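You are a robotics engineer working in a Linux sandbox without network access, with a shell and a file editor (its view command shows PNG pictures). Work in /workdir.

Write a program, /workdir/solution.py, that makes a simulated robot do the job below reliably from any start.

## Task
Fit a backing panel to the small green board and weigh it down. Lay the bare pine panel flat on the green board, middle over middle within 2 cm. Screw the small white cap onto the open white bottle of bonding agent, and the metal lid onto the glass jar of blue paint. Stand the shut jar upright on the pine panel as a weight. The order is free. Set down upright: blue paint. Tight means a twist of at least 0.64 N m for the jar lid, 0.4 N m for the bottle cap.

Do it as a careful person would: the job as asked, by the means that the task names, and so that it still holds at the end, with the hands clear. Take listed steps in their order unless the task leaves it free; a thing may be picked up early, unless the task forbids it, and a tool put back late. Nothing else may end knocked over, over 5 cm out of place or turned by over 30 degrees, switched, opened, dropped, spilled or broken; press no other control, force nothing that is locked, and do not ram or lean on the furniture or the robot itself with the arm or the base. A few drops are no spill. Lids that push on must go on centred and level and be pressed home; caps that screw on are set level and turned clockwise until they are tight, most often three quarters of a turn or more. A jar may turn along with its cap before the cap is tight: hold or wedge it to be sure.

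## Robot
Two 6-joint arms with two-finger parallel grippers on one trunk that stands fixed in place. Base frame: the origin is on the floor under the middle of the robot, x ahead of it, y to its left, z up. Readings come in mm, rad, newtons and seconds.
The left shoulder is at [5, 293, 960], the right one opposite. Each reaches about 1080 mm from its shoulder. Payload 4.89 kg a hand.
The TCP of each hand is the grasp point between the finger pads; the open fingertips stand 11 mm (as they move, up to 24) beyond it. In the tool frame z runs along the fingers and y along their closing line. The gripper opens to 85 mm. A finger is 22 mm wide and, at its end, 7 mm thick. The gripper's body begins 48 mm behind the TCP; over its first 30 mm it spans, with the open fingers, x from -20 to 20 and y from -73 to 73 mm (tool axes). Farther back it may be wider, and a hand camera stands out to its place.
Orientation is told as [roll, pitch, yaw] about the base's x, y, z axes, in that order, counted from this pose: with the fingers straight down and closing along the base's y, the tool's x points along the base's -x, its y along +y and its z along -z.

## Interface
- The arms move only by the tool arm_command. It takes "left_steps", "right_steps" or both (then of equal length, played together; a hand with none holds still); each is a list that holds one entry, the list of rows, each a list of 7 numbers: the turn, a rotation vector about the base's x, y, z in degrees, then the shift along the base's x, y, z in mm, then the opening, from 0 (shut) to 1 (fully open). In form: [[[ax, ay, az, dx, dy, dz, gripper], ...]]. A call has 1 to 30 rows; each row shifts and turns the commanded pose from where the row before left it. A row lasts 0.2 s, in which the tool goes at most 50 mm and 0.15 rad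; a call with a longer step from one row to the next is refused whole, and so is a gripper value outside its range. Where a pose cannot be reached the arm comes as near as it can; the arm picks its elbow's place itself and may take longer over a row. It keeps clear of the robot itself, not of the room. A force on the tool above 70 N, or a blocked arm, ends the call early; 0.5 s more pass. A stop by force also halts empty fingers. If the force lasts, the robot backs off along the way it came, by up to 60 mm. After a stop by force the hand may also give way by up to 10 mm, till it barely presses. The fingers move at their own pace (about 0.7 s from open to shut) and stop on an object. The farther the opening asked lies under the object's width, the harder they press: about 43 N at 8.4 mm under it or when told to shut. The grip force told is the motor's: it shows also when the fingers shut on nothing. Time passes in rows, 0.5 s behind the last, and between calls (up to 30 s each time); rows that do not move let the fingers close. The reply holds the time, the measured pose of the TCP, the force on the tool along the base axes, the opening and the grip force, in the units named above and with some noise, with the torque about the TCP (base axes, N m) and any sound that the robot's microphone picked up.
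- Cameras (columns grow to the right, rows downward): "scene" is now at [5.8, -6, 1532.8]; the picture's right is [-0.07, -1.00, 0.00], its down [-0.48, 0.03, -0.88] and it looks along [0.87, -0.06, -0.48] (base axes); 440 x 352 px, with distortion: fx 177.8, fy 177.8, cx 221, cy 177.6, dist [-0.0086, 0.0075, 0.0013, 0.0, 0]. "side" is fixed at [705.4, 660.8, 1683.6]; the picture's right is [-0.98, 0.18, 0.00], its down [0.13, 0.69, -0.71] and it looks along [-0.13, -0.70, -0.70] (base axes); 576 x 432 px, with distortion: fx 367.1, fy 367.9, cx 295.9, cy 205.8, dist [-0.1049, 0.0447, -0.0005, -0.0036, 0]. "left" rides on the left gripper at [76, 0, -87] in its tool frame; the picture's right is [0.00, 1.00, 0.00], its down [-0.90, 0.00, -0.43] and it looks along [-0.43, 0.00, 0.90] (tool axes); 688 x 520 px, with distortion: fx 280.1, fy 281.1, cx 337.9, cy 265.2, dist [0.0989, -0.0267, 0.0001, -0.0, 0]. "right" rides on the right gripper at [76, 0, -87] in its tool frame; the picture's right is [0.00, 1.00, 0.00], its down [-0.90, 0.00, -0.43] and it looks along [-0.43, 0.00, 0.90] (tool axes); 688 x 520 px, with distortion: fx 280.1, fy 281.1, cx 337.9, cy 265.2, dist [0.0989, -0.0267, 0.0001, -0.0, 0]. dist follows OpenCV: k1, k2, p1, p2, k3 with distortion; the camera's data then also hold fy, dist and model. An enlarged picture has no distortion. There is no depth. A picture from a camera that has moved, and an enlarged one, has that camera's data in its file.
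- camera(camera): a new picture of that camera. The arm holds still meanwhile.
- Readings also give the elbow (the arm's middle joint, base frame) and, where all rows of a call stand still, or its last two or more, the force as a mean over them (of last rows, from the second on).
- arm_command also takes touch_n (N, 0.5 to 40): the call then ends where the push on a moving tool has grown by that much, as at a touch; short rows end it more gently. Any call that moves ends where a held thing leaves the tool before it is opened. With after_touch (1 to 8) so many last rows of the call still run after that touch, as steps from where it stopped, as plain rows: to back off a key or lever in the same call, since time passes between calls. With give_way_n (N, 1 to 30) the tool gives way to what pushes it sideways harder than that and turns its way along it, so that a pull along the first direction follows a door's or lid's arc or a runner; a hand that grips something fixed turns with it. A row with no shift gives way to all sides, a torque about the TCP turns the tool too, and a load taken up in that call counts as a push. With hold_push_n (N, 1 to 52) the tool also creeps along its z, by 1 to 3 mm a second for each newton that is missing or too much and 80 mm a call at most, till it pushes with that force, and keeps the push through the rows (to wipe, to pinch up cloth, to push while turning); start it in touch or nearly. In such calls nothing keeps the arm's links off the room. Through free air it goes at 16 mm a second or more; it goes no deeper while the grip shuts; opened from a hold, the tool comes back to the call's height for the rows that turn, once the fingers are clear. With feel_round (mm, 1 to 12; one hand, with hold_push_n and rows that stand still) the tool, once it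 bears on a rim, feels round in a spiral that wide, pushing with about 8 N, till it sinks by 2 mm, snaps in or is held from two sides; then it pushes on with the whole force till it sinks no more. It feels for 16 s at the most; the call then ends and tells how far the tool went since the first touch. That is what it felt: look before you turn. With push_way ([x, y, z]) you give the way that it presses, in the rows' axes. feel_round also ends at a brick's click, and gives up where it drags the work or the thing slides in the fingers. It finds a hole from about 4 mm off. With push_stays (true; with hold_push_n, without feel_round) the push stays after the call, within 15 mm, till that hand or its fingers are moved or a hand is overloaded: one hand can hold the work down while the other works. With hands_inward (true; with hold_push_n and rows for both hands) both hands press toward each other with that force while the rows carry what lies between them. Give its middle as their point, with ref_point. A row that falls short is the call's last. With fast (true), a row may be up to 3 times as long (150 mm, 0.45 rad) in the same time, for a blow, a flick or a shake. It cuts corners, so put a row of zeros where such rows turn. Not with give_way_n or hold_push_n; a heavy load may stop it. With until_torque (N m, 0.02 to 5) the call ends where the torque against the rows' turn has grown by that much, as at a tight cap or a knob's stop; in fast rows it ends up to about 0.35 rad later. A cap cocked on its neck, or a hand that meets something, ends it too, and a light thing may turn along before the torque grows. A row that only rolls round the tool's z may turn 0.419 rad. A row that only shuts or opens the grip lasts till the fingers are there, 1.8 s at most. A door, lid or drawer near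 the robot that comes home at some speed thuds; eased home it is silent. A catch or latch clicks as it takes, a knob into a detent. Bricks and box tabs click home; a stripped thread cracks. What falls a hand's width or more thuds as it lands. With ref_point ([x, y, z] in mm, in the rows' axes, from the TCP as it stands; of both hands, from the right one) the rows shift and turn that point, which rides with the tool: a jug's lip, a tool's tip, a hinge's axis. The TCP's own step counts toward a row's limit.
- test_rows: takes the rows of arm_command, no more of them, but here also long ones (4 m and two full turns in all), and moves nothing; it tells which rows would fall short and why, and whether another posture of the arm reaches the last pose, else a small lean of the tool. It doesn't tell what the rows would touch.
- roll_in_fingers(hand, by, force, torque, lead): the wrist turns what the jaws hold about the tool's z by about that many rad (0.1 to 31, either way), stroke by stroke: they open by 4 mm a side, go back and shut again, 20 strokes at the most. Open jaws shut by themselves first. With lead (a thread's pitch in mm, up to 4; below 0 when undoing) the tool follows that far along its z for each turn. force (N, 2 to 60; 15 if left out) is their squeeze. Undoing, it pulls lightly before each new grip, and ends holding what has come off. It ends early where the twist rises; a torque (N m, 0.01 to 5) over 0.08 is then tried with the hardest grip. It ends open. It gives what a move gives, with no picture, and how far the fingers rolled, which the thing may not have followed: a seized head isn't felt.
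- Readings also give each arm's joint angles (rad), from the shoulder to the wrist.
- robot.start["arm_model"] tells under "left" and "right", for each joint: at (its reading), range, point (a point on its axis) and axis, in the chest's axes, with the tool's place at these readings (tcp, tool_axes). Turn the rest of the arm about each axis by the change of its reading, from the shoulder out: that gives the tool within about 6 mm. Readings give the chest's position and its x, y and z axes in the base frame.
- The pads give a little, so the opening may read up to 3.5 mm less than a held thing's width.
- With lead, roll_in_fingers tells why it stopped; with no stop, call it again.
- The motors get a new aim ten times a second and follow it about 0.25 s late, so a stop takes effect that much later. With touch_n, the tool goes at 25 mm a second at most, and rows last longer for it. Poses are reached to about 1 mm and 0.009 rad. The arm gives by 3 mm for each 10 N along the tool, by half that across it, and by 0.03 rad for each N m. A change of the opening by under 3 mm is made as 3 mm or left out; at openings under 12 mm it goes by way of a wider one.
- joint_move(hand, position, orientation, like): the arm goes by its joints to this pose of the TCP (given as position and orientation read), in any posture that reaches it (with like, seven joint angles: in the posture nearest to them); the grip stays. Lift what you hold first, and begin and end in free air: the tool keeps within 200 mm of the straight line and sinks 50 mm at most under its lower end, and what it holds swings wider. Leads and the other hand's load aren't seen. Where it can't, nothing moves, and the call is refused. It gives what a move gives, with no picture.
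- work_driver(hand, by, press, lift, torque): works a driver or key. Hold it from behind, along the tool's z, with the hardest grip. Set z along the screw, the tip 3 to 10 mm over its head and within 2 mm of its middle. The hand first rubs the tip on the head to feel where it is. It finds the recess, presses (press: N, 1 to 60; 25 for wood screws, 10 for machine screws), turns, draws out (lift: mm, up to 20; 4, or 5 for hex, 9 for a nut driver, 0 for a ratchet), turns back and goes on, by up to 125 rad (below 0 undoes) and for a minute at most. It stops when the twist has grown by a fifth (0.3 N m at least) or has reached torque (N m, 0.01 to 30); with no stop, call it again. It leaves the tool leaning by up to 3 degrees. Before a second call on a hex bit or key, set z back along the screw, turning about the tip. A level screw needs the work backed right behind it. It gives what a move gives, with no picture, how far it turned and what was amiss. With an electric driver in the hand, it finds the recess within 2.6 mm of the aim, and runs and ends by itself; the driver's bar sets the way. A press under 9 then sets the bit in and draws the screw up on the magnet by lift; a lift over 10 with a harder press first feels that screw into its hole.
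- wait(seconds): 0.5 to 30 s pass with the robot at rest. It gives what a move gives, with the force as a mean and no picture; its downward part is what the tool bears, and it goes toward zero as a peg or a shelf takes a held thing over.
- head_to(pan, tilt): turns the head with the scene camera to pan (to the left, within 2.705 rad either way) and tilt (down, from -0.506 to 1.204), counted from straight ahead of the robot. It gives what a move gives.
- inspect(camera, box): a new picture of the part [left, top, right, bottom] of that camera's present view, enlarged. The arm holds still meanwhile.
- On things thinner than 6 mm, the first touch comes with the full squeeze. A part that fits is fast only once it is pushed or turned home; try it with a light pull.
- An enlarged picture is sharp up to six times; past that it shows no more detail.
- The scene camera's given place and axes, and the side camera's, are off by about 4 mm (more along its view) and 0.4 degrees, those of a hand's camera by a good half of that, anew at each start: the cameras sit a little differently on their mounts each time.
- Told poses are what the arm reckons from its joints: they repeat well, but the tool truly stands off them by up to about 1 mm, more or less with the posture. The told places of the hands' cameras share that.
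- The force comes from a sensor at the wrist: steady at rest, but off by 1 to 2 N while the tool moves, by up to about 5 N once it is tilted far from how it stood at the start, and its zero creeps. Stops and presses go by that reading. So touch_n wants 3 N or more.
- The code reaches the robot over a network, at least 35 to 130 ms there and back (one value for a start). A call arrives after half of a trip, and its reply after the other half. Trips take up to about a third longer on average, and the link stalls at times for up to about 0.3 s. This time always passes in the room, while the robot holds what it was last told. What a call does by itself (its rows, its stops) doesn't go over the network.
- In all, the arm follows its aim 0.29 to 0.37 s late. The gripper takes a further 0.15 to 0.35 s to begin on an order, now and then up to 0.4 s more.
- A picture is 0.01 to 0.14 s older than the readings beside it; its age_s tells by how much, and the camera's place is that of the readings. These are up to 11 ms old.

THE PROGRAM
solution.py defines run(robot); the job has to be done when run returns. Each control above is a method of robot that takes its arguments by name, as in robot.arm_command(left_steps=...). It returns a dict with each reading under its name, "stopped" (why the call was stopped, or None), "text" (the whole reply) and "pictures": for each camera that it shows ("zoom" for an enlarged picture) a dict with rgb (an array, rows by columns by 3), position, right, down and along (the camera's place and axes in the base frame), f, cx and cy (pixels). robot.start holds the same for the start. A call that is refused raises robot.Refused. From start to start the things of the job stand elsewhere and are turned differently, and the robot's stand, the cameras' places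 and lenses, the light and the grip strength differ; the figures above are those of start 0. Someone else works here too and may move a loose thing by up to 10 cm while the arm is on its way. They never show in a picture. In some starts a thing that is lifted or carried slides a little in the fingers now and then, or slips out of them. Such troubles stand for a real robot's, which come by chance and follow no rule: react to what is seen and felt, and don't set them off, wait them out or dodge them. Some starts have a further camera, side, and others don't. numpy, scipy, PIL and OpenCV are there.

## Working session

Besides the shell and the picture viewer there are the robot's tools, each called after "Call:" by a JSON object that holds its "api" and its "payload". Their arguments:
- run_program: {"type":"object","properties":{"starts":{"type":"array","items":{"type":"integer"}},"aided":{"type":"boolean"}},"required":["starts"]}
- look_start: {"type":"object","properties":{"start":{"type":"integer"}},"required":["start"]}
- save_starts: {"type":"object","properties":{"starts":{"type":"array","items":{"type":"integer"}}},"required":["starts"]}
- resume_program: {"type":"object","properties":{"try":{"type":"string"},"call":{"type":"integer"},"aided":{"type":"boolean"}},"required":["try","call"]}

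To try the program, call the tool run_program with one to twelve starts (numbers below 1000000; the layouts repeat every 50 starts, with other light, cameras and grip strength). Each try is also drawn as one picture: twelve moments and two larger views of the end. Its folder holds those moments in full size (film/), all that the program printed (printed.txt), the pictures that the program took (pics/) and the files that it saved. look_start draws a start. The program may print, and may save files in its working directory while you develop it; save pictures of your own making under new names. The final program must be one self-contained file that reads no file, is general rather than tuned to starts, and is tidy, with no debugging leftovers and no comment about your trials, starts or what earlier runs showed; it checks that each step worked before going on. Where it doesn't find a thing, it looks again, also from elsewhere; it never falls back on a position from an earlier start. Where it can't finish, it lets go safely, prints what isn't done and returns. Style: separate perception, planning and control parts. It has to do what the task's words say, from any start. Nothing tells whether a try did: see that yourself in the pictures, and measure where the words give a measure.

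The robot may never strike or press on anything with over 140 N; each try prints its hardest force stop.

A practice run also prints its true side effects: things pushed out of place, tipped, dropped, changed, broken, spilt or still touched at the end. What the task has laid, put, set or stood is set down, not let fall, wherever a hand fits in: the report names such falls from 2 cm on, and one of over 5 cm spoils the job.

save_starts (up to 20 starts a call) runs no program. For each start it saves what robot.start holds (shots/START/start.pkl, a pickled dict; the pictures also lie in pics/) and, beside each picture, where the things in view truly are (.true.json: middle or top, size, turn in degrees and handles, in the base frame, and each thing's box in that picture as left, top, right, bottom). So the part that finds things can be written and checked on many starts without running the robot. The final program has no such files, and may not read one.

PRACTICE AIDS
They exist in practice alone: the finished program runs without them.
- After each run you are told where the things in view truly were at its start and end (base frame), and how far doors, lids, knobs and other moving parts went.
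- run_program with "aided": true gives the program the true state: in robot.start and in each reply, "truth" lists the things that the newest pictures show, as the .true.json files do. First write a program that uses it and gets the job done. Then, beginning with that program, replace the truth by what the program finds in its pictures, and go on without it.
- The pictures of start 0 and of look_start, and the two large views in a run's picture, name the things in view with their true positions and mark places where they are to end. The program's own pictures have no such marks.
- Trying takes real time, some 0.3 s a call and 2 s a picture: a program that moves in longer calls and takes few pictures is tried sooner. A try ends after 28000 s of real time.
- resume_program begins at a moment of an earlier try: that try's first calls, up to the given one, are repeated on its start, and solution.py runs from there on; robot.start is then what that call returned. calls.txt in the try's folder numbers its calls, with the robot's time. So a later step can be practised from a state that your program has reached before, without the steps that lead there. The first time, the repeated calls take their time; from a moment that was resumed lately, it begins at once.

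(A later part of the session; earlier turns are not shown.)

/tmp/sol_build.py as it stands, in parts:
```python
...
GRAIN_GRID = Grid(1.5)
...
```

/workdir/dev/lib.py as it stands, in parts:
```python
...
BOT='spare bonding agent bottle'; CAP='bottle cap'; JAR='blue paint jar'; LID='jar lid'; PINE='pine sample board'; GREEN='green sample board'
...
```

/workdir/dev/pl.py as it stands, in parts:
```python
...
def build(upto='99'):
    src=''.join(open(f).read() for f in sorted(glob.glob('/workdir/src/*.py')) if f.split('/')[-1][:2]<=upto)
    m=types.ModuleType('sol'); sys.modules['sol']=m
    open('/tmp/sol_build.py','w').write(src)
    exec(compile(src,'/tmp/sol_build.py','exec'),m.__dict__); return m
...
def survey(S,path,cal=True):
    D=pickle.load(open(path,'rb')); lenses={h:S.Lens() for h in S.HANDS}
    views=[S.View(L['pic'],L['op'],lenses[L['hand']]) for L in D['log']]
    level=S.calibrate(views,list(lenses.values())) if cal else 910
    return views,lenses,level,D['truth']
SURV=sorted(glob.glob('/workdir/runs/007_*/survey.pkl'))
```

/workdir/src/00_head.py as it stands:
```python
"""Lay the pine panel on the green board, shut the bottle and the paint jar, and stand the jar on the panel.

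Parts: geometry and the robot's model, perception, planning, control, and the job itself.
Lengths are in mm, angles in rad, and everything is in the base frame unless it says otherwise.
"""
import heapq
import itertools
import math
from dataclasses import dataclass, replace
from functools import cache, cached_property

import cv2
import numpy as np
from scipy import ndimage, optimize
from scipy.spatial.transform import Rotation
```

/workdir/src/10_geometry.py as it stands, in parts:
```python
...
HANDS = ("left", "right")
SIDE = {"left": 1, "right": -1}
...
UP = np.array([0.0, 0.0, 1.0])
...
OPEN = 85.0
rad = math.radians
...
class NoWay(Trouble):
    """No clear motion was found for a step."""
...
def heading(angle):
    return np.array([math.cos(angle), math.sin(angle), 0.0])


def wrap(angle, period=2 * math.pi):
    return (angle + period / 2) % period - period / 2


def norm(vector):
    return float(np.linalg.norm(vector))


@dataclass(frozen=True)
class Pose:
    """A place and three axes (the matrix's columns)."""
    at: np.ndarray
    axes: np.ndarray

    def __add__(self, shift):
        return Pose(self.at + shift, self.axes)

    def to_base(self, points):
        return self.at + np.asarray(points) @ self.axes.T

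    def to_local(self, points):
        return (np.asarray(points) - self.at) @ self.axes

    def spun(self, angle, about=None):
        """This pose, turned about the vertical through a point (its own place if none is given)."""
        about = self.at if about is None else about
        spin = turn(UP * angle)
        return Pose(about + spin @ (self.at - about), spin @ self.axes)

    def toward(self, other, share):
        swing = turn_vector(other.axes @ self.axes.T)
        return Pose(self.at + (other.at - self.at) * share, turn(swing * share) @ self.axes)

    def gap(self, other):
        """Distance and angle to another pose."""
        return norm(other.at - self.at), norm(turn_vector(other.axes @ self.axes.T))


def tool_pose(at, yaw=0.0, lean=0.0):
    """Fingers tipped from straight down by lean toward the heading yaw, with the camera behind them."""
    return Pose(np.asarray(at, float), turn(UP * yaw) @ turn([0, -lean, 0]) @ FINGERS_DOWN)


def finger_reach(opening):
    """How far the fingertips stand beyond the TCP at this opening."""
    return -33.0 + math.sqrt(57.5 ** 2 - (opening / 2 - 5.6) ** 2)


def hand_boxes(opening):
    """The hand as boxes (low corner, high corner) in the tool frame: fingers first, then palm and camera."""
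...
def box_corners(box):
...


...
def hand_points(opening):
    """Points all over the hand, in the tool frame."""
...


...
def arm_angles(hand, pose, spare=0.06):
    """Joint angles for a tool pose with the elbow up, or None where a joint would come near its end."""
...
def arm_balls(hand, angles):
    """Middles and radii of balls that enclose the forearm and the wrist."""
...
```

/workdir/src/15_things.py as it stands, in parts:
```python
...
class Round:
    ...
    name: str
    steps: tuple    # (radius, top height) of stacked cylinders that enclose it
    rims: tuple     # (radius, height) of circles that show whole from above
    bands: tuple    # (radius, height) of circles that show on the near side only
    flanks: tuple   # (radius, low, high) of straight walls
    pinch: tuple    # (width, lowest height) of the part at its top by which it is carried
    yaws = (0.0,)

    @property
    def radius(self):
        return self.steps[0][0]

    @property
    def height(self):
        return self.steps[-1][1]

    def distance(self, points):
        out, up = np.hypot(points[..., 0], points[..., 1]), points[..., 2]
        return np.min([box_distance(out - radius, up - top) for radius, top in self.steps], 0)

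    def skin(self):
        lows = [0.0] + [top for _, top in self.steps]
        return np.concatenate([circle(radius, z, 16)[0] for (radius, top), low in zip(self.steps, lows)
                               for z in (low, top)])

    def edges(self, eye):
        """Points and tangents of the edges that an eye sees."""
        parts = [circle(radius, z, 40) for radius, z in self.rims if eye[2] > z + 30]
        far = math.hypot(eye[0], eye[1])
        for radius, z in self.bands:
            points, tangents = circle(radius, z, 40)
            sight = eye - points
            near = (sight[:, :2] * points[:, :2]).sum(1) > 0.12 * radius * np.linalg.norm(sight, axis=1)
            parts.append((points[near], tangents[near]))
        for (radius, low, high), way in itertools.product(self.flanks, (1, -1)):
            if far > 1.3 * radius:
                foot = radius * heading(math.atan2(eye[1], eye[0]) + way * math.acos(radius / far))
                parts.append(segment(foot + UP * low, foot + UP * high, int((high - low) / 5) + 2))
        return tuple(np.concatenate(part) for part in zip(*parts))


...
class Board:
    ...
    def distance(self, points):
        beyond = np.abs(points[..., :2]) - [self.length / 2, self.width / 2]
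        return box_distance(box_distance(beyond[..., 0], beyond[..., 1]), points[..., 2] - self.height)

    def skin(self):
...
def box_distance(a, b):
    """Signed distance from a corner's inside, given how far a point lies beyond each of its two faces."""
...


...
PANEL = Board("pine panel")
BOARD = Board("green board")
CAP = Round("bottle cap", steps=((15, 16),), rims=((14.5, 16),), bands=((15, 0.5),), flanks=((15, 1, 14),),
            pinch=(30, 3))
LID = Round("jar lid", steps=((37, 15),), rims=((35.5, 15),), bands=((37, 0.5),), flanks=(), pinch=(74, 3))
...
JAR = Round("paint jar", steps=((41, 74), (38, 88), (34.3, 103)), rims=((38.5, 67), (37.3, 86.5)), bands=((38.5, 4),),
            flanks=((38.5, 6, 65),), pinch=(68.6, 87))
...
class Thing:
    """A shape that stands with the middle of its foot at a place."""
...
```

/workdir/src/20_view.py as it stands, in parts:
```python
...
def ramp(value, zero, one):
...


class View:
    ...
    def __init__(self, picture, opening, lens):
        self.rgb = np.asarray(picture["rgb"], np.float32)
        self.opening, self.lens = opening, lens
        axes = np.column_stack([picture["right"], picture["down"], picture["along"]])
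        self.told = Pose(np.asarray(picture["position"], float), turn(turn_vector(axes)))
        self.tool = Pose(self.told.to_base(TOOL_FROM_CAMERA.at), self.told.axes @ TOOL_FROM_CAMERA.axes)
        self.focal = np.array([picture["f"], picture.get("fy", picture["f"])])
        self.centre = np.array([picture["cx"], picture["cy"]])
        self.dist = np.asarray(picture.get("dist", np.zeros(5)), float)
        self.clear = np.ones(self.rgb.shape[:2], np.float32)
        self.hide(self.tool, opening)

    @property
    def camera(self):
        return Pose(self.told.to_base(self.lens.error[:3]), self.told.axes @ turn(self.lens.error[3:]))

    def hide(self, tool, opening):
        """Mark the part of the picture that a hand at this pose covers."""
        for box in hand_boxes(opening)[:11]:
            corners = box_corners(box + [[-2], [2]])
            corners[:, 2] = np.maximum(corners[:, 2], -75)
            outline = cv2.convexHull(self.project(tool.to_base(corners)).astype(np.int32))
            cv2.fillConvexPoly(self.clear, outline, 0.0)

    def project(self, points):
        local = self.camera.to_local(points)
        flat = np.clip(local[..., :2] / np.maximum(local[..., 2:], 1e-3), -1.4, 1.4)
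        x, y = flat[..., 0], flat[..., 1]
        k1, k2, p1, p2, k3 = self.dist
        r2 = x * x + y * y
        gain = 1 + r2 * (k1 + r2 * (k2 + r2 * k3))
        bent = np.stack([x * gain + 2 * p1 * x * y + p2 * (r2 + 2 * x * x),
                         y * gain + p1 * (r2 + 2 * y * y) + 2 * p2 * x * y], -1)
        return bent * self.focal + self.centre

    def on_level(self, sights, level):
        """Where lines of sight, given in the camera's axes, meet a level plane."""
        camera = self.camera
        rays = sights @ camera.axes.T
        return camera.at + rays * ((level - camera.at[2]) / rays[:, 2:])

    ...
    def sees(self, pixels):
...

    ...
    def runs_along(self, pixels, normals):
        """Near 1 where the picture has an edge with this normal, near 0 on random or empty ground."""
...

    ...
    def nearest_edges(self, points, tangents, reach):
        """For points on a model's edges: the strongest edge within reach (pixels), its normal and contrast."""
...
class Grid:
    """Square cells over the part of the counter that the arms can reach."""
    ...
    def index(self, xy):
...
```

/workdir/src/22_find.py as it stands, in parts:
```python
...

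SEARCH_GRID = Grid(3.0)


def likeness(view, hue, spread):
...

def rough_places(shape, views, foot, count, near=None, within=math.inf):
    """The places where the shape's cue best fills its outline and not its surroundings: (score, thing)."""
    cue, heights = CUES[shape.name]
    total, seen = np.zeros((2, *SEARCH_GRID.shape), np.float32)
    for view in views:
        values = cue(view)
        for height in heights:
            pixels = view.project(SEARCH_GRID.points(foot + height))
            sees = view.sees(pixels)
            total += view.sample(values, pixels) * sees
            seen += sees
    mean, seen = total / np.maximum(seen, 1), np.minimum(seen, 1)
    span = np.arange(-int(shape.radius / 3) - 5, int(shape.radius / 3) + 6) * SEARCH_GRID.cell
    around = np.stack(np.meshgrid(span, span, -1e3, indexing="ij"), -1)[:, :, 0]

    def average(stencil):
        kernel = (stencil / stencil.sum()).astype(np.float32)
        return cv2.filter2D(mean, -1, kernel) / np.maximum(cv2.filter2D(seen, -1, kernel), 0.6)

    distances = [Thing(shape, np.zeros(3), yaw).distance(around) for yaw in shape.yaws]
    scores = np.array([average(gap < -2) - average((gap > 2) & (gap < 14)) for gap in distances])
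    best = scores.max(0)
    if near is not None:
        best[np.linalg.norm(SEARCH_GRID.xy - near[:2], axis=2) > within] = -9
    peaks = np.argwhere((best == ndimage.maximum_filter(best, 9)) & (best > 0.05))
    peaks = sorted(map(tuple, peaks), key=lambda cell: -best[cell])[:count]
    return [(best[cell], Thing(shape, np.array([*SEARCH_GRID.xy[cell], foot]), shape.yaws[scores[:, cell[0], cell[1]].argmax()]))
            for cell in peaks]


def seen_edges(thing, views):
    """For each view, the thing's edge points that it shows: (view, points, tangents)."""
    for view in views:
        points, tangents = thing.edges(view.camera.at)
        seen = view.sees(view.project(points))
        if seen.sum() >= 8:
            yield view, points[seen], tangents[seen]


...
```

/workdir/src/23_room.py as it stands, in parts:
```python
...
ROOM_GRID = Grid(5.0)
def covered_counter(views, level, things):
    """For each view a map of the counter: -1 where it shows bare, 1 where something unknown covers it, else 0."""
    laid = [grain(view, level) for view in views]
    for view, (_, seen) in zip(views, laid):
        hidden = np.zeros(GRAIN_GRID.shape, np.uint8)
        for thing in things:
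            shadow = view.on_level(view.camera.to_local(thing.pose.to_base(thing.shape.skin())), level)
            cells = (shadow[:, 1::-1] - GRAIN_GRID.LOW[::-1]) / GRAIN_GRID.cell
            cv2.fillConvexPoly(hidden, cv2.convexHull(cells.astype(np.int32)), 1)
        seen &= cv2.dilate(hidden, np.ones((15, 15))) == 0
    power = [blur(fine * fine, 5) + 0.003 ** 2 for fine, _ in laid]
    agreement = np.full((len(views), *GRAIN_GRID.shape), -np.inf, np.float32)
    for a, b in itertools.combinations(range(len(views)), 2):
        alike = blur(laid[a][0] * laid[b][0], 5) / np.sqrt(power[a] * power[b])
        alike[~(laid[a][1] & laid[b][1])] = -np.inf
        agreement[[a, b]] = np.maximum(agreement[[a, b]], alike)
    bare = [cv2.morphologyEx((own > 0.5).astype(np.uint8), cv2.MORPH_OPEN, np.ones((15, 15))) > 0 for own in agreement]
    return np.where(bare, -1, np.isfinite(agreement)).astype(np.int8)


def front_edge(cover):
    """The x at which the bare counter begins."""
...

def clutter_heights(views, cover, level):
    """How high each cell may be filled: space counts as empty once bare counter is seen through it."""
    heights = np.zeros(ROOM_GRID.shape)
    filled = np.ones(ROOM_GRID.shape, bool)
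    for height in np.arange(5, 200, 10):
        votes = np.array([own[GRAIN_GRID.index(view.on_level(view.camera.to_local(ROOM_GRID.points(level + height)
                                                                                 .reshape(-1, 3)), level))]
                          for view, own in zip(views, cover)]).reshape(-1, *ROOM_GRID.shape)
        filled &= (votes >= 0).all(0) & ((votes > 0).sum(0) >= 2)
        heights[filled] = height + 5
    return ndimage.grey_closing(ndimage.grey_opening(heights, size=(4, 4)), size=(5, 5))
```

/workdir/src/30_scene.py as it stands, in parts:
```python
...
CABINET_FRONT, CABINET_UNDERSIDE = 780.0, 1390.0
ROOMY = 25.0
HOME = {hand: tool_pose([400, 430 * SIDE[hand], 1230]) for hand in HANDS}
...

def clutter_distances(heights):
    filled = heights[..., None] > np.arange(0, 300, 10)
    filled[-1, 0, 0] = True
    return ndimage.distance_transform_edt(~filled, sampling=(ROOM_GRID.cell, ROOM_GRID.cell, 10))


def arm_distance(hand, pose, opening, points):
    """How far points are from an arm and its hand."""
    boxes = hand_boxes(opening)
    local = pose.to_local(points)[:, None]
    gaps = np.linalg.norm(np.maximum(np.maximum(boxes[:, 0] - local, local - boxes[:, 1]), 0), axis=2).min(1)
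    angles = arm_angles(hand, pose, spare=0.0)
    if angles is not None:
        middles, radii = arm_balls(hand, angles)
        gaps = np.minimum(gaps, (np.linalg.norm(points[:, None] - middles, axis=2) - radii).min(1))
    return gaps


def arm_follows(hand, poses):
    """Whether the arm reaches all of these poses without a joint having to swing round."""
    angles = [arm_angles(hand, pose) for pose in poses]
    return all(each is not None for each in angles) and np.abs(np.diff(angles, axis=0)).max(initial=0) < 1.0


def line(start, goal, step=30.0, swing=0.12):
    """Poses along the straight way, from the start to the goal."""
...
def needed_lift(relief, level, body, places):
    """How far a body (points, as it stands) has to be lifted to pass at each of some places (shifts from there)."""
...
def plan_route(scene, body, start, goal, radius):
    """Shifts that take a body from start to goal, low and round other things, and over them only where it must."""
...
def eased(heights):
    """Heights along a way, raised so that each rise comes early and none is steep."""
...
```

```bash
cd /workdir; python - <<'E'
s=open('src/15_things.py').read()
s=s.replace('''    def distance(self, points):
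        out, up = np.hypot(points[..., 0], points[..., 1]), points[..., 2]
        return np.min([box_distance(out - radius, up - top) for radius, top in self.steps], 0)
''','''    def distance(self, points):
        out, up = np.hypot(points[..., 0], points[..., 1]), points[..., 2]
        return np.min([box_distance(out - radius, np.maximum(up - top, -up)) for radius, top in self.steps], 0)

    def beside(self, points):
        """Distance from the outline, as seen from above."""
        return np.hypot(points[..., 0], points[..., 1]) - self.radius
''')
s=s.replace('''        beyond = np.abs(points[..., :2]) - [self.length / 2, self.width / 2]
        return box_distance(box_distance(beyond[..., 0], beyond[..., 1]), points[..., 2] - self.height)
''','''        return box_distance(self.beside(points), np.abs(points[..., 2] - self.height / 2) - self.height / 2)

    def beside(self, points):
        return box_distance(np.abs(points[..., 0]) - self.length / 2, np.abs(points[..., 1]) - self.width / 2)
''')
s=s.replace('''    def edges(self, eye):
        pose = self.pose''','''    @property
    def top(self):
        return self.at[2] + self.shape.height

    def beside(self, points):
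        return self.shape.beside(self.pose.to_local(points))

    def skin(self):
        return self.pose.to_base(self.shape.skin())

    def edges(self, eye):
        pose = self.pose''')
open('src/15_things.py','w').write(s)

s=open('src/10_geometry.py').read()
s=s.rstrip()+'''


@dataclass(frozen=True)
class Arm:
    """An arm with its tool at a pose, as something that is in the way."""
    hand: str
    tool: Pose
    opening: float

    def distance(self, points):
        boxes = hand_boxes(self.opening)
        local = self.tool.to_local(points)[..., None, :]
        beyond = np.maximum(boxes[:, 0] - local, local - boxes[:, 1])
        gaps = (np.linalg.norm(np.maximum(beyond, 0), axis=-1) + np.minimum(beyond.max(-1), 0)).min(-1)
        angles = arm_angles(self.hand, self.tool, spare=0.0)
        if angles is None:
            return gaps
        middles, radii = arm_balls(self.hand, angles)
        return np.minimum(gaps, (np.linalg.norm(points[..., None, :] - middles, axis=-1) - radii).min(-1))


'''
open('src/10_geometry.py','w').write(s)

s=open('src/23_room.py').read()
s=s.replace("thing.pose.to_base(thing.shape.skin())","thing.skin()")
s=s.replace("def clutter_heights(views, cover, level):","def clutter_heights(views, cover, level, edge):").replace("filled = np.ones(ROOM_GRID.shape, bool)","filled = ROOM_GRID.xy[..., 0] > edge + 25")
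s=s.replace('''        votes = np.array([own[GRAIN_GRID.index(view.on_level(view.camera.to_local(ROOM_GRID.points(level + height)
                                                                                 .reshape(-1, 3)), level))]
                          for view, own in zip(views, cover)]).reshape(-1, *ROOM_GRID.shape)
''','''        points = ROOM_GRID.points(level + height)
        votes = np.array([own[GRAIN_GRID.index(view.on_level(view.camera.to_local(points), level))]
                          for view, own in zip(views, cover)])
''')
open('src/23_room.py','w').write(s)
s=open('src/20_view.py').read()
s=s.replace("/ rays[:, 2:])","/ rays[..., 2:])")
s=s.replace('''        self.clear = np.ones(self.rgb.shape[:2], np.float32)
        self.hide(self.tool, opening)
''','''        self.clear = np.ones(self.rgb.shape[:2], np.float32)
        for box in hand_boxes(opening)[:11]:
            corners = np.maximum(box_corners(box + [[-2], [2]]), [-np.inf, -np.inf, -75])
            outline = cv2.convexHull(self.project(self.tool.to_base(corners)).astype(np.int32))
            cv2.fillConvexPoly(self.clear, outline, 0.0)
''')
a=s.index("    def hide("); b=s.index("    def project(")
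s=s[:a]+s[b:]
open('src/20_view.py','w').write(s)

s=open('src/22_find.py').read()
s=s.replace('''np.meshgrid(span, span, -1e3, indexing="ij")''','''np.meshgrid(span, span, 0.0, indexing="ij")''').replace("yaw).distance(around)","yaw).beside(around)")
s=s[:s.index("def seen_edges")]+'''class Sight:
    """Some views, and the solids that may hide things in them."""

    def __init__(self, views, solids=()):
        self.views, self.solids = list(views), list(solids)

    def edges(self, thing):
        """For each view, the thing's edge points that it shows: (view, points, tangents)."""
        for view in self.views:
            eye = view.camera.at
            points, tangents = thing.edges(eye)
            seen = view.sees(view.project(points))
            way = points + (eye - points) * np.linspace(0.02, 0.6, 20)[:, None, None]
            for solid in self.solids:
                seen &= solid.distance(way).min(0) > -2
            if seen.sum() >= 8:
                yield view, points[seen], tangents[seen]

    def snap(self, thing, span):
        """Slide the thing on its level, by span at the most, to where its edges best meet those of the pictures."""
        steps = np.linspace(-span, span, 25)
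        shifts = np.stack(np.meshgrid(steps, steps, 0.0), -1).reshape(-1, 3)
        best = (0.0, thing)
        for twist in np.radians([-4, -2, 0, 2, 4]) if isinstance(thing.shape, Board) else [0.0]:
            trial = replace(thing, yaw=thing.yaw + twist)
            score = np.zeros(len(shifts))
            for view, points, tangents in self.edges(trial):
                normals = view.across(points, tangents)[1]
                score += view.runs_along(view.project(points + shifts[:, None]), normals).sum(1)
            if score.max() > best[0]:
                best = (score.max(), replace(trial, at=trial.at + shifts[score.argmax()]))
        return best[1]

    def fit(self, thing, height_doubt):
        """Least-squares fit of the thing's place and turn to the nearest edges in the pictures."""
        def moved(step):
            return Thing(thing.shape, thing.at + step[:3], thing.yaw + step[3] / 80 * isinstance(thing.shape, Board))

        def errors(step):
            pose = moved(step).pose
            across = [((view.project(pose.to_base(points)) - found) * normals).sum(1) * ramp(contrast, 0.05, 0.2) / 0.5
                      for view, points, found, normals, contrast in marks]
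            return np.concatenate(across + [step / [5, 5, height_doubt, 5]])

        step = np.zeros(4)
        for reach in (3.5, 2.0):
            marks = [(view, moved(step).pose.to_local(points), *view.nearest_edges(points, tangents, reach))
                     for view, points, tangents in self.edges(moved(step))]
            step = optimize.least_squares(errors, step, loss="soft_l1").x
        return moved(step)

    def support(self, thing):
        """How well the pictures show the thing's edges where it is held to be: about 0 by chance, 1 at best."""
        shown = [view.runs_along(*view.across(points, tangents)) for view, points, tangents in self.edges(thing)]
        wanted = 0.5 * len(thing.edges(self.views[0].camera.at)[0])
        return sum(map(np.sum, shown)) / max(sum(map(len, shown)), wanted)

    def track(self, thing, span=12.0, rises=(0.0,)):
        """The thing as it shows near its expected place, and its support."""
        snapped = max((self.snap(replace(thing, at=thing.at + UP * rise), span) for rise in rises), key=self.support)
        fitted = self.fit(snapped, 0.1 if len(rises) == 1 else 3.0)
        return fitted, self.support(fitted)

    def search(self, shape, feet, near=None, rises=(0.0,)):
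        """The shape where it shows best, standing at one of these heights, or None where nothing is like it."""
        rough = [place for foot in feet for place in rough_places(shape, self.views, foot, near)]
        rough.sort(key=lambda place: -place[0])
        tracked = [(*self.track(thing, rises=rises), colour) for colour, thing in rough[:4] if colour > 0.5 * rough[0][0]]
        found = [(support + 0.5 * colour, thing) for thing, support, colour in tracked if support > SURE]
        return max(found, key=lambda each: each[0])[1] if found else None


'''
s=s.replace("def rough_places(shape, views, foot, count, near=None, within=math.inf):","def rough_places(shape, views, foot, near):").replace("> within] = -9","> 150] = 0").replace("(best > 0.05))","(best > 0.12))")
s=s.replace('''    peaks = sorted(map(tuple, peaks), key=lambda cell: -best[cell])[:count]
    return [(best[cell], Thing(shape, np.array([*SEARCH_GRID.xy[cell], foot]), shape.yaws[scores[:, cell[0], cell[1]].argmax()]))
            for cell in peaks]''','''    return [(best[i, j], Thing(shape, np.append(SEARCH_GRID.xy[i, j], foot), shape.yaws[scores[:, i, j].argmax()]))
            for i, j in peaks]''')
s=s.replace("SEARCH_GRID = Grid(3.0)\n","SEARCH_GRID = Grid(3.0)\nSURE = 0.44\n")
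open('src/22_find.py','w').write(s)

s=open('src/30_scene.py').read()
a=s.index("@dataclass(frozen=True)\nclass Scene"); b=s.index("def clutter_distances")
s=s[:a]+'''@dataclass(frozen=True)
class Scene:
    """The counter, the clutter on it (heights, and distances to it), the things by name and the arms by hand."""
    level: float
    edge: float
    clutter: np.ndarray
    to_clutter: np.ndarray
    things: dict
    arms: dict

    def __getitem__(self, shape):
        if shape.name not in self.things:
            raise NoWay(f"the {shape.name} is not to be seen")
        return self.things[shape.name]

    def with_thing(self, thing):
        return replace(self, things={**self.things, thing.shape.name: thing})

    def without(self, *shapes):
        names = [shape.name for shape in shapes]
        return replace(self, things={name: thing for name, thing in self.things.items() if name not in names})

    def with_arm(self, arm):
        return replace(self, arms={**self.arms, arm.hand: arm})

    def solids(self):
        """The things, and a block for whatever holds the panel up."""
        solids = list(self.things.values())
        panel = self.things.get(PANEL.name)
        if panel and panel.at[2] > self.level + 25:
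            stand = Board("stand", 80.0, 80.0, panel.at[2] - self.level)
            solids.append(Thing(stand, np.append(panel.at[:2], self.level)))
        return solids

    def clutter_gaps(self, points):
        layer = np.clip((points[..., 2] - self.level) // 10, 0, self.to_clutter.shape[2] - 1).astype(int)
        return self.to_clutter[(*ROOM_GRID.index(points), layer)]

    def room_for(self, thing):
        """The least gap between a thing and all else on the counter."""
        skin = thing.skin()
        others = [solid.distance(skin) for solid in self.without(thing.shape).solids()]
        within = [thing.distance(solid.skin()).min() for solid in self.without(thing.shape).solids()]
        return min([np.min(others + [self.clutter_gaps(skin)]), *within])

    def arm_gap(self, hand, pose, opening):
        """The least room around an arm with its tool at this pose, ROOMY at the most; below 0 if it can't be there.

        The clutter's bulk is overrated, so it only ever makes a pose tight."""
        angles = arm_angles(hand, pose)
        if angles is None:
            return -99.0
        middles, radii = arm_balls(hand, angles)
        points = np.concatenate([pose.to_base(hand_points(opening)), middles])
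        radii = np.concatenate([np.zeros(len(points) - len(radii)), radii])
        if (box_distance(self.edge - points[:, 0], points[:, 2] - self.level) < radii + 1).any():
            return -99.0
        others = self.solids() + [arm for arm in self.arms.values() if arm.hand != hand and arm.tool.gap(pose)[0] < 500]
        gaps = [solid.distance(points) for solid in others]
        gaps.append(box_distance(CABINET_FRONT - points[:, 0], CABINET_UNDERSIDE - points[:, 2]))
        gaps.append(np.maximum(self.clutter_gaps(points), radii) + 5)
        return min(ROOMY, np.min(gaps - radii))

    def path_gap(self, hand, poses, opening):
        if not arm_follows(hand, poses):
            return -99.0
        return min(self.arm_gap(hand, pose, opening) for pose in poses)

    def relief(self):
        """How high a carried thing has to pass over each cell."""
        ground = ROOM_GRID.points(self.level)
        heights = ndimage.grey_dilation(self.clutter, size=(5, 5))
        for solid in self.solids():
            heights = np.maximum(heights, (solid.top - self.level) * (solid.beside(ground) < 9))
        return heights


'''+s[b:]
a=s.index("def arm_distance"); b=s.index("def arm_follows")
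s=s[:a]+s[b:]
open('src/30_scene.py','w').write(s)
E
cat > src/31_steps.py <<'E'
# ======================================================================================================
# Planning: grips, places and carries for the steps of the job
# ======================================================================================================

HOLDER, TURNER = "right", "left"
TIGHT_GAP = 4.0
VARIETY = np.random.default_rng(0)


@dataclass(frozen=True)
class Grip:
    """A hand's pose on a thing, the width it shuts on, and the shift from there to where it waits and looks."""
    hand: str
    pose: Pose
    width: float
    back: np.ndarray

    @property
    def opening(self):
        return min(OPEN, self.width + 28)

    def __add__(self, shift):
        return replace(self, pose=self.pose + shift)

    def gap(self, scene):
        return scene.path_gap(self.hand, [self.pose + self.back * share for share in (0, 0.3, 0.6, 1)], self.opening)


def top_grip(hand, thing, yaw, lean, camera_ahead):
    """A grip on the cap, lid or neck of a thing, with the pads' lowest corner just above its shoulder."""
    width, low = thing.shape.pinch
    pose = tool_pose(thing.at + UP * (low + 9 * math.cos(lean) + 11 * math.sin(lean)), yaw, lean)
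    axes = pose.axes * ([-1, -1, 1] if camera_ahead else 1)
    return Grip(hand, Pose(pose.at - axes[:, 2] * (finger_reach(width) - 9), axes), width, -70 * axes[:, 2])


def side_grip(thing, yaw):
    """A low grip on a container's body from the front; the camera hangs down beyond the counter's edge."""
    pose = tool_pose(thing.at + UP * 44 - heading(yaw) * 3, yaw, rad(78))
    return Grip(HOLDER, pose, 2 * thing.shape.radius, -80 * heading(yaw))


def best_first(rated):
    """The choices of (gap, cost, choice) that have room, best first; chance settles near ties, so retries differ."""
    merits = [(gap - cost + VARIETY.uniform(0, 1.5), choice) for gap, cost, choice in rated if gap >= TIGHT_GAP]
    return [choice for _, choice in sorted(merits, key=lambda each: -each[0])]


def top_grips(scene, thing, hands, leans, shift=None):
    """The grips on a thing's top that have room where it stands and, given a shift, where it goes."""
    scene, rated = scene.without(thing.shape), []
    for hand, lean, yaw, camera_ahead in itertools.product(hands, leans, range(-180, 180, 15), (False, True)):
        grip = top_grip(hand, thing, rad(yaw), rad(lean), camera_ahead)
        ends = [grip] if shift is None else [grip, grip + shift]
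        if (lean or not camera_ahead) and arm_follows(hand, line(grip.pose, ends[-1].pose, 150)):
            angles = arm_angles(hand, grip.pose)
            strain = 0.5 * abs(angles[5]) + 2 * abs(angles[4] - math.pi / 2) + 8 * max(0.0, 0.8 - angles[2])
            rated.append((min(end.gap(scene) for end in ends), lean / 15 + 5 * camera_ahead + strain, grip))
    return best_first(rated)


def plan_pick(scene, closure):
    """A level grip for the hand that screws a cap or lid on."""
    for grip in top_grips(scene, closure, [TURNER], [0]):
        return grip
    raise NoWay(f"no room to pick up the {closure.shape.name}")


def carry_route(scene, grip, thing, goal):
    """Shifts of the hand that carry a thing from where it stands to just above a goal, or None."""
    scene = scene.without(thing.shape)
    body = np.concatenate([thing.skin(), grip.pose.to_base(hand_points(grip.width))])
    shifts = plan_route(scene, body, thing.at, goal, thing.shape.radius)
    return shifts if scene.path_gap(grip.hand, [grip.pose + shift for shift in shifts[::3]], grip.width) > 2 else None


def plan_carry(scene, thing, goal):
    """A grip with which a thing can be carried to a goal, as low as may be."""
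    best = None
    for grip in top_grips(scene, thing, HANDS, [0, 15, 30, 45], goal - thing.at)[:8]:
        shifts = carry_route(scene, grip, thing, goal)
        if shifts is not None:
            excess = shifts[:, 2].max() - max(0.0, goal[2] - thing.at[2])
            if excess < 35:
                return grip
            if best is None or excess < best[0] - 10:
                best = (excess, grip)
    if best is None:
        raise NoWay(f"no way to carry the {thing.shape.name}")
    return best[1]


def turner_pose(place, roll):
    """The turning hand, fingers down at a place, with its last joint at this angle."""
    angles = arm_angles(TURNER, tool_pose(place), spare=-1.0)
    if angles is None:
        raise NoWay("the turning hand does not reach the container")
    return tool_pose(place, roll - angles[5])


def plan_hold(scene, container, closure):
    """The holding grip that leaves most room for itself and for the hand that turns: (gap, grip)."""
    scene = scene.without(container.shape)
    seated = container.at + UP * (container.shape.height - 9 + finger_reach(closure.pinch[0]))
    rated = []
    for yaw in (0, 10, 20, 30) if container.at[0] < scene.edge + 80 else ():
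        grip = side_grip(container, rad(yaw))
        gap = grip.gap(scene)
        if gap >= TIGHT_GAP and arm_angles(TURNER, tool_pose(seated + UP * 50), spare=-1.0) is not None:
            sweep = [turner_pose(seated, roll) for roll in np.linspace(-2.8, 2.8, 9)]
            gap = min(gap, scene.without(closure).path_gap(TURNER, sweep, min(OPEN, closure.pinch[0] + 12)))
            rated.append((gap, abs(yaw - 12) / 5, (gap, grip)))
    for choice in best_first(rated):
        return choice
    raise NoWay(f"no room to hold the {container.shape.name}")


def plan_work_place(scene, container, closure):
    """Where near the front edge a container can be held and shut, and the grip that takes it there (or None)."""
    places = [np.array([scene.edge + 72, y, scene.level]) for y in np.arange(-240, 241, 15.0)]
    rated = []
    for place in [container.at] + places:
        there, stays = replace(container, at=place), place is container.at
        room = min(scene.room_for(there), 50)
        if room > (0 if stays else 12):
            with suppress(NoWay):
                gap, hold = plan_hold(scene, there, closure)
                cost = norm(place - container.at) / 100 - room / 5 - 6 * stays
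                rated.append((gap, cost, (there, hold, stays)))
    for there, hold, stays in best_first(rated)[:5]:
        with suppress(NoWay):
            plan_pick(scene.with_thing(there).with_arm(Arm(HOLDER, hold.pose, hold.width)), scene[closure])
            return there.at, None if stays else plan_carry(scene, container, there.at)
    raise NoWay(f"no place to shut the {container.shape.name}")


def plan_parking(scene, thing, wanted):
    """A roomy place for a thing that is in the way, such that the wanted step can be planned: (place, grip)."""
    places = [np.array([x, y, scene.level]) for x in np.arange(scene.edge + 90, 900, 30) for y in np.arange(-240, 241, 30)]
    rated = [(min(scene.room_for(replace(thing, at=place)), 90), norm(place - thing.at) / 20, place) for place in places]
    tried = [thing.at]
    for place in best_first(rated):
        if min(norm(place - other) for other in tried) > 70 and len(tried) < 7:
            tried.append(place)
            with suppress(NoWay):
                wanted(scene.with_thing(replace(thing, at=place)))
                return place, plan_carry(scene, thing, place)
    raise NoWay(f"no place to put the {thing.shape.name} aside")


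def pinch_pose(hand, panel, lean, gap):
    """The panel is wider than the jaws, so each hand bears on a long side with the tips of its open fingers."""
    outward = wrap(panel.yaw, math.pi) + SIDE[hand] * math.pi / 2
    pose = tool_pose(panel.at + UP * 12 + heading(outward) * (PANEL.width / 2 + gap), outward + math.pi, lean)
    return pose + pose.axes @ [11, 0, -finger_reach(OPEN)]


def laid_on(board):
    return Thing(PANEL, board.at + UP * BOARD.height, wrap(board.yaw, math.pi))


def panel_route(scene, leans, panel, goal):
    """The panel's places on its way to 60 mm above the goal, low over what lies between."""
    start_yaw = wrap(panel.yaw, math.pi)
    shares = np.linspace(0, 1, max(2, math.ceil(norm(goal.at - panel.at) / 15) + 1))
    way = [Thing(PANEL, np.append(panel.at[:2] + (goal.at - panel.at)[:2] * share, scene.level),
                 start_yaw + (goal.yaw - start_yaw) * share) for share in shares]
    lowered = Thing(PANEL, panel.at - UP * PANEL.height, panel.yaw)
    relief = (scene.with_thing(lowered) if panel.at[2] > scene.level + 25 else scene.without(PANEL)).relief()
    lifts = []
    for place in way:
        hands = [pinch_pose(hand, place, leans[hand], 0).to_base(hand_points(OPEN)) for hand in HANDS]
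        lifts.append(needed_lift(relief, scene.level, np.concatenate([place.skin(), *hands]), np.zeros(2)) + 15)
    lifts[0] = max(lifts[0], panel.at[2] - scene.level + 15)
    lifts[-1] = max(lifts[-1], goal.at[2] - scene.level + 60)
    return [replace(place, at=place.at + UP * lift) for place, lift in zip(way, eased(np.array(lifts)))]


def plan_pinch(scene):
    """How far each hand leans outward so that both have room at the panel, on the way and at the board."""
    panel, goal = scene[PANEL], laid_on(scene[BOARD])
    around = replace(scene.without(PANEL, BOARD), arms={})
    leans = {}
    for hand in HANDS:
        rated = []
        for lean in (12, 20, 28, 36):
            ends = [pinch_pose(hand, place, rad(lean), 8) + UP * rise
                    for place, rises in ((panel, (0, 40, 80, 120)), (goal, (120, 60, 0))) for rise in rises]
            rated.append((around.path_gap(hand, ends, OPEN), abs(lean - 24) / 2, rad(lean)))
        leans[hand] = next(iter(best_first(rated)), None)
    if None in leans.values():
        raise NoWay("no room to take the panel between the hands")
    return leans


E
sed -i 's/^from dataclasses/from contextlib import suppress\nfrom dataclasses/' src/00_head.py
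cat > dev/p1.py <<'E'
from pl import *
from lay import truth
S=build()
from dataclasses import replace
SH={PINE:S.PANEL,GREEN:S.BOARD,JAR:S.JAR,BOT:S.BOTTLE,CAP:S.CAP,LID:S.LID}
def scene_of(f):
    views,L,level,T=survey(S,f)
    things=[S.Thing(sh,np.array([*T[n]['centre'][:2],T[n]['foot_top_z'][0]-910+level]),np.radians(T[n]['yaw'])*(n in(PINE,GREEN))) for n,sh in SH.items()]
    cover=S.covered_counter(views,level,things); e=S.front_edge(cover); H=S.clutter_heights(views,cover,level,e)
    return S.Scene(level,e,H,S.clutter_distances(H),{t.shape.name:t for t in things},{h:S.Arm(h,S.HOME[h],85) for h in S.HANDS})
def gs(g):
    if g is None: return None
    z=g.pose.axes[:,2]; x=g.pose.axes[:,0]
    return f"{g.hand[0]} lean{np.degrees(np.arccos(min(1,-z[2]))):.0f} cam{np.degrees(np.arctan2(x[1],x[0])):.0f}{'^' if x[2]>.01 else ''}"
if __name__=='__main__':
  for f in SURV:
    sc=scene_of(f); print(f[-21:-11],'jar',sc[S.JAR].at[:2],'bot',sc[S.BOTTLE].at[:2],'cap y',sc[S.CAP].at[1])
    t=time.time()
    try:
        l=S.plan_pinch(sc); r=S.panel_route(sc,l,sc[S.PANEL],S.laid_on(sc[S.BOARD])); print('  pinch',np.degrees(list(l.values())),[int(p.at[2]-910) for p in r][::2],round(time.time()-t,1))
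    except S.NoWay as e: print('  ',e)
    for c,k in((S.JAR,S.LID),(S.BOTTLE,S.CAP)):
        t=time.time()
        try:
            at,g=S.plan_work_place(sc,sc[c],k); print('  ',c.name,at,gs(g),g and round(g.gap(sc.without(c))),g and S.carry_route(sc,g,sc[c],at)[::3,2].astype(int),round(time.time()-t,1))
        except S.NoWay as e: print('  ',e,round(time.time()-t,1))
E
python dev/p1.py
```

```text
007_start0 jar [862. 124.] bot [761. -49.] cap y -50.0
   no room to take the panel between the hands
   paint jar [610.5   30.   910.83] l lean30 cam165 25 [12 12 12 12 12 12 12 12 12] 1.2
   bottle [610.5   30.   910.83] l lean15 cam150 25 [12 12 12 12 12 12] 1.8
07_start51 jar [799.  75.] bot [ 813. -233.] cap y 0.0
  pinch [12. 20.] [89, 89, 89, 89, 85, 70, 87, 117, 117, 117, 117, 117, 117, 87, 57, 33, 48, 78] 0.0
   paint jar [609.    90.   909.86] l lean15 cam180 25 [12 12 12 12 12 12 12] 1.6
   bottle [609.    90.   909.86] r lean30 cam-165 25 [12 12 12 12 12 12 12 12 12 12 12 12 12] 1.6
07_start52 jar [879.  48.] bot [746. 146.] cap y 0.0
  pinch [28. 20.] [89, 89, 89, 89, 85, 70, 75, 105, 117, 147, 147, 147, 147, 147, 147, 117, 95, 78] 0.0
   paint jar [609.    90.   909.81] r lean30 cam-150 25 [12 12 12 12 12 12 12 12 12 12] 1.1
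   bottle [609.    90.   909.81] l lean15 cam165 25 [12 12 12 12 12] 1.8
07_start54 jar [637.  95.] bot [949.  37.] cap y 0.0
  pinch [28. 28.] [90, 90, 90, 90, 88, 87, 116, 118, 118, 118, 118, 118, 118, 118, 116, 86, 80, 83, 83] 0.0
   paint jar [612.    90.   910.62] r lean0 cam-120 25 [12 12] 2.3
   bottle [612.   -90.   910.62] r lean45 cam-165 25 [12 12 12 12 12 12 12 12 12 12 12 12] 1.1
07_start55 jar [813. 129.] bot [ 862. -312.] cap y -50.0
   no room to take the panel between the hands
   paint jar [607.5  30.  909.5] l lean15 cam-165 25 [12 12 12 12 12 12 12] 1.3
   bottle [607.5  30.  909.5] r lean30 cam180 25 [12 12 12 12 12 12 12 12 12 12 12 12 12 12] 1.4
07_start57 jar [928.   5.] bot [708. -12.] cap y -100.0
   no room to take the panel between the hands
   paint jar [ 612.   -165.    911.25] l lean30 cam165 25 [12 12 12 12 12 12 12 12 12 12 12 12] 1.0
   bottle [612.   -15.   911.25] l lean15 cam180 25 [12 12 12 12] 2.1
07_start61 jar [919. 110.] bot [609. -99.] cap y 0.0
   no room to take the panel between the hands
   paint jar [610.5   90.   910.36] l lean30 cam165 25 [12 12 12 12 12 12 12 12 12 12 12] 0.9
   bottle [610.5   90.   910.36] r lean0 cam-150 25 [12 12 12 12 12 12 12] 2.5
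07_start62 jar [ 874. -101.] bot [635.  71.] cap y 0.0
  pinch [12. 28.] [91, 91, 91, 91, 96, 126, 149, 149, 149, 149, 149, 149, 149, 147, 117, 104, 89, 80] 0.0
   paint jar [610.5  -60.   911.08] r lean30 cam-165 25 [12 12 12 12 12 12 12 12 12] 1.0
   bottle [610.5   90.   911.08] l lean0 cam120 25 [12 12] 2.4
07_start63 jar [837.  18.] bot [ 815. -391.] cap y -100.0
  pinch [36. 20.] [90, 90, 90, 90, 86, 65, 35, 31, 31, 31, 31, 31, 31, 48, 76, 100, 100, 90, 84] 0.0
   paint jar [610.5  -15.   910.82] l lean30 cam150 25 [12 12 12 12 12 12 12 12] 1.2
   bottle [610.5  -15.   910.82] r lean30 cam180 25 [12 12 12 12 12 12 12 12 12 12 12 12 12 12 12] 1.3
07_start64 jar [789. 193.] bot [730.  85.] cap y 0.0
  pinch [28. 28.] [89, 89, 89, 89, 87, 115, 145, 147, 147, 147, 147, 147, 147, 145, 115, 90, 79, 82, 82] 0.0
   paint jar [609.    90.   909.45] l lean15 cam180 25 [12 12 12 12 12 12 12 12 12 12 12 12 12 12 12 28 28 13 12] 1.5
   bottle [609.    75.   909.45] l lean15 cam165 25 [12 12 12 12 12] 1.9
07_start67 jar [ 840. -125.] bot [ 640. -148.] cap y -50.0
   no room to take the panel between the hands
   paint jar [610.5   30.   910.37] r lean30 cam180 25 [12 12 12 12 12 12 12 12 12] 1.2
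   bottle [610.5   30.   910.37] r lean0 cam-135 25 [12 12 12 12 12 12 12] 2.1
07_start68 jar [ 804. -189.] bot [935. -42.] cap y -100.0
  pinch [36. 28.] [90, 90, 90, 90, 88, 68, 45, 45, 45, 31, 31, 31, 31, 47, 76, 90, 90, 90, 80] 0.0
   paint jar [609.   -15.   910.32] r lean15 cam180 25 [12 12 12 12 12 12 12 12 12] 1.3
   bottle [609.   -15.   910.32] r lean45 cam-150 25 [12 12 12 12 12 12 12 12 12 12 12 12] 1.0
```

```bash
cd /workdir; ls; ls src dev; wc -l src/*
```

```text
dev
pics
runs
shots
solution.py
src
start0
view
dev:
c1.py
c2.py
c3.py
c4.py
c5.py
c6.py
e1.py
e2.py
e3.py
e4.py
e5.py
e6.py
e7.py
f1.py
f2.py
f3.py
k2.py
lay.py
lib.py
m1.py
m2.py
mk.sh
mont.py
p1.py
pl.py
r1.py
summ.py
t_kin.py
util.py
v1.py

src:
00_head.py
10_geometry.py
15_things.py
20_view.py
21_calib.py
22_find.py
23_room.py
30_scene.py
31_steps.py
   17 src/00_head.py
  180 src/10_geometry.py
  143 src/15_things.py
  141 src/20_view.py
   83 src/21_calib.py
  140 src/22_find.py
   46 src/23_room.py
  180 src/30_scene.py
  195 src/31_steps.py
 1125 total
```

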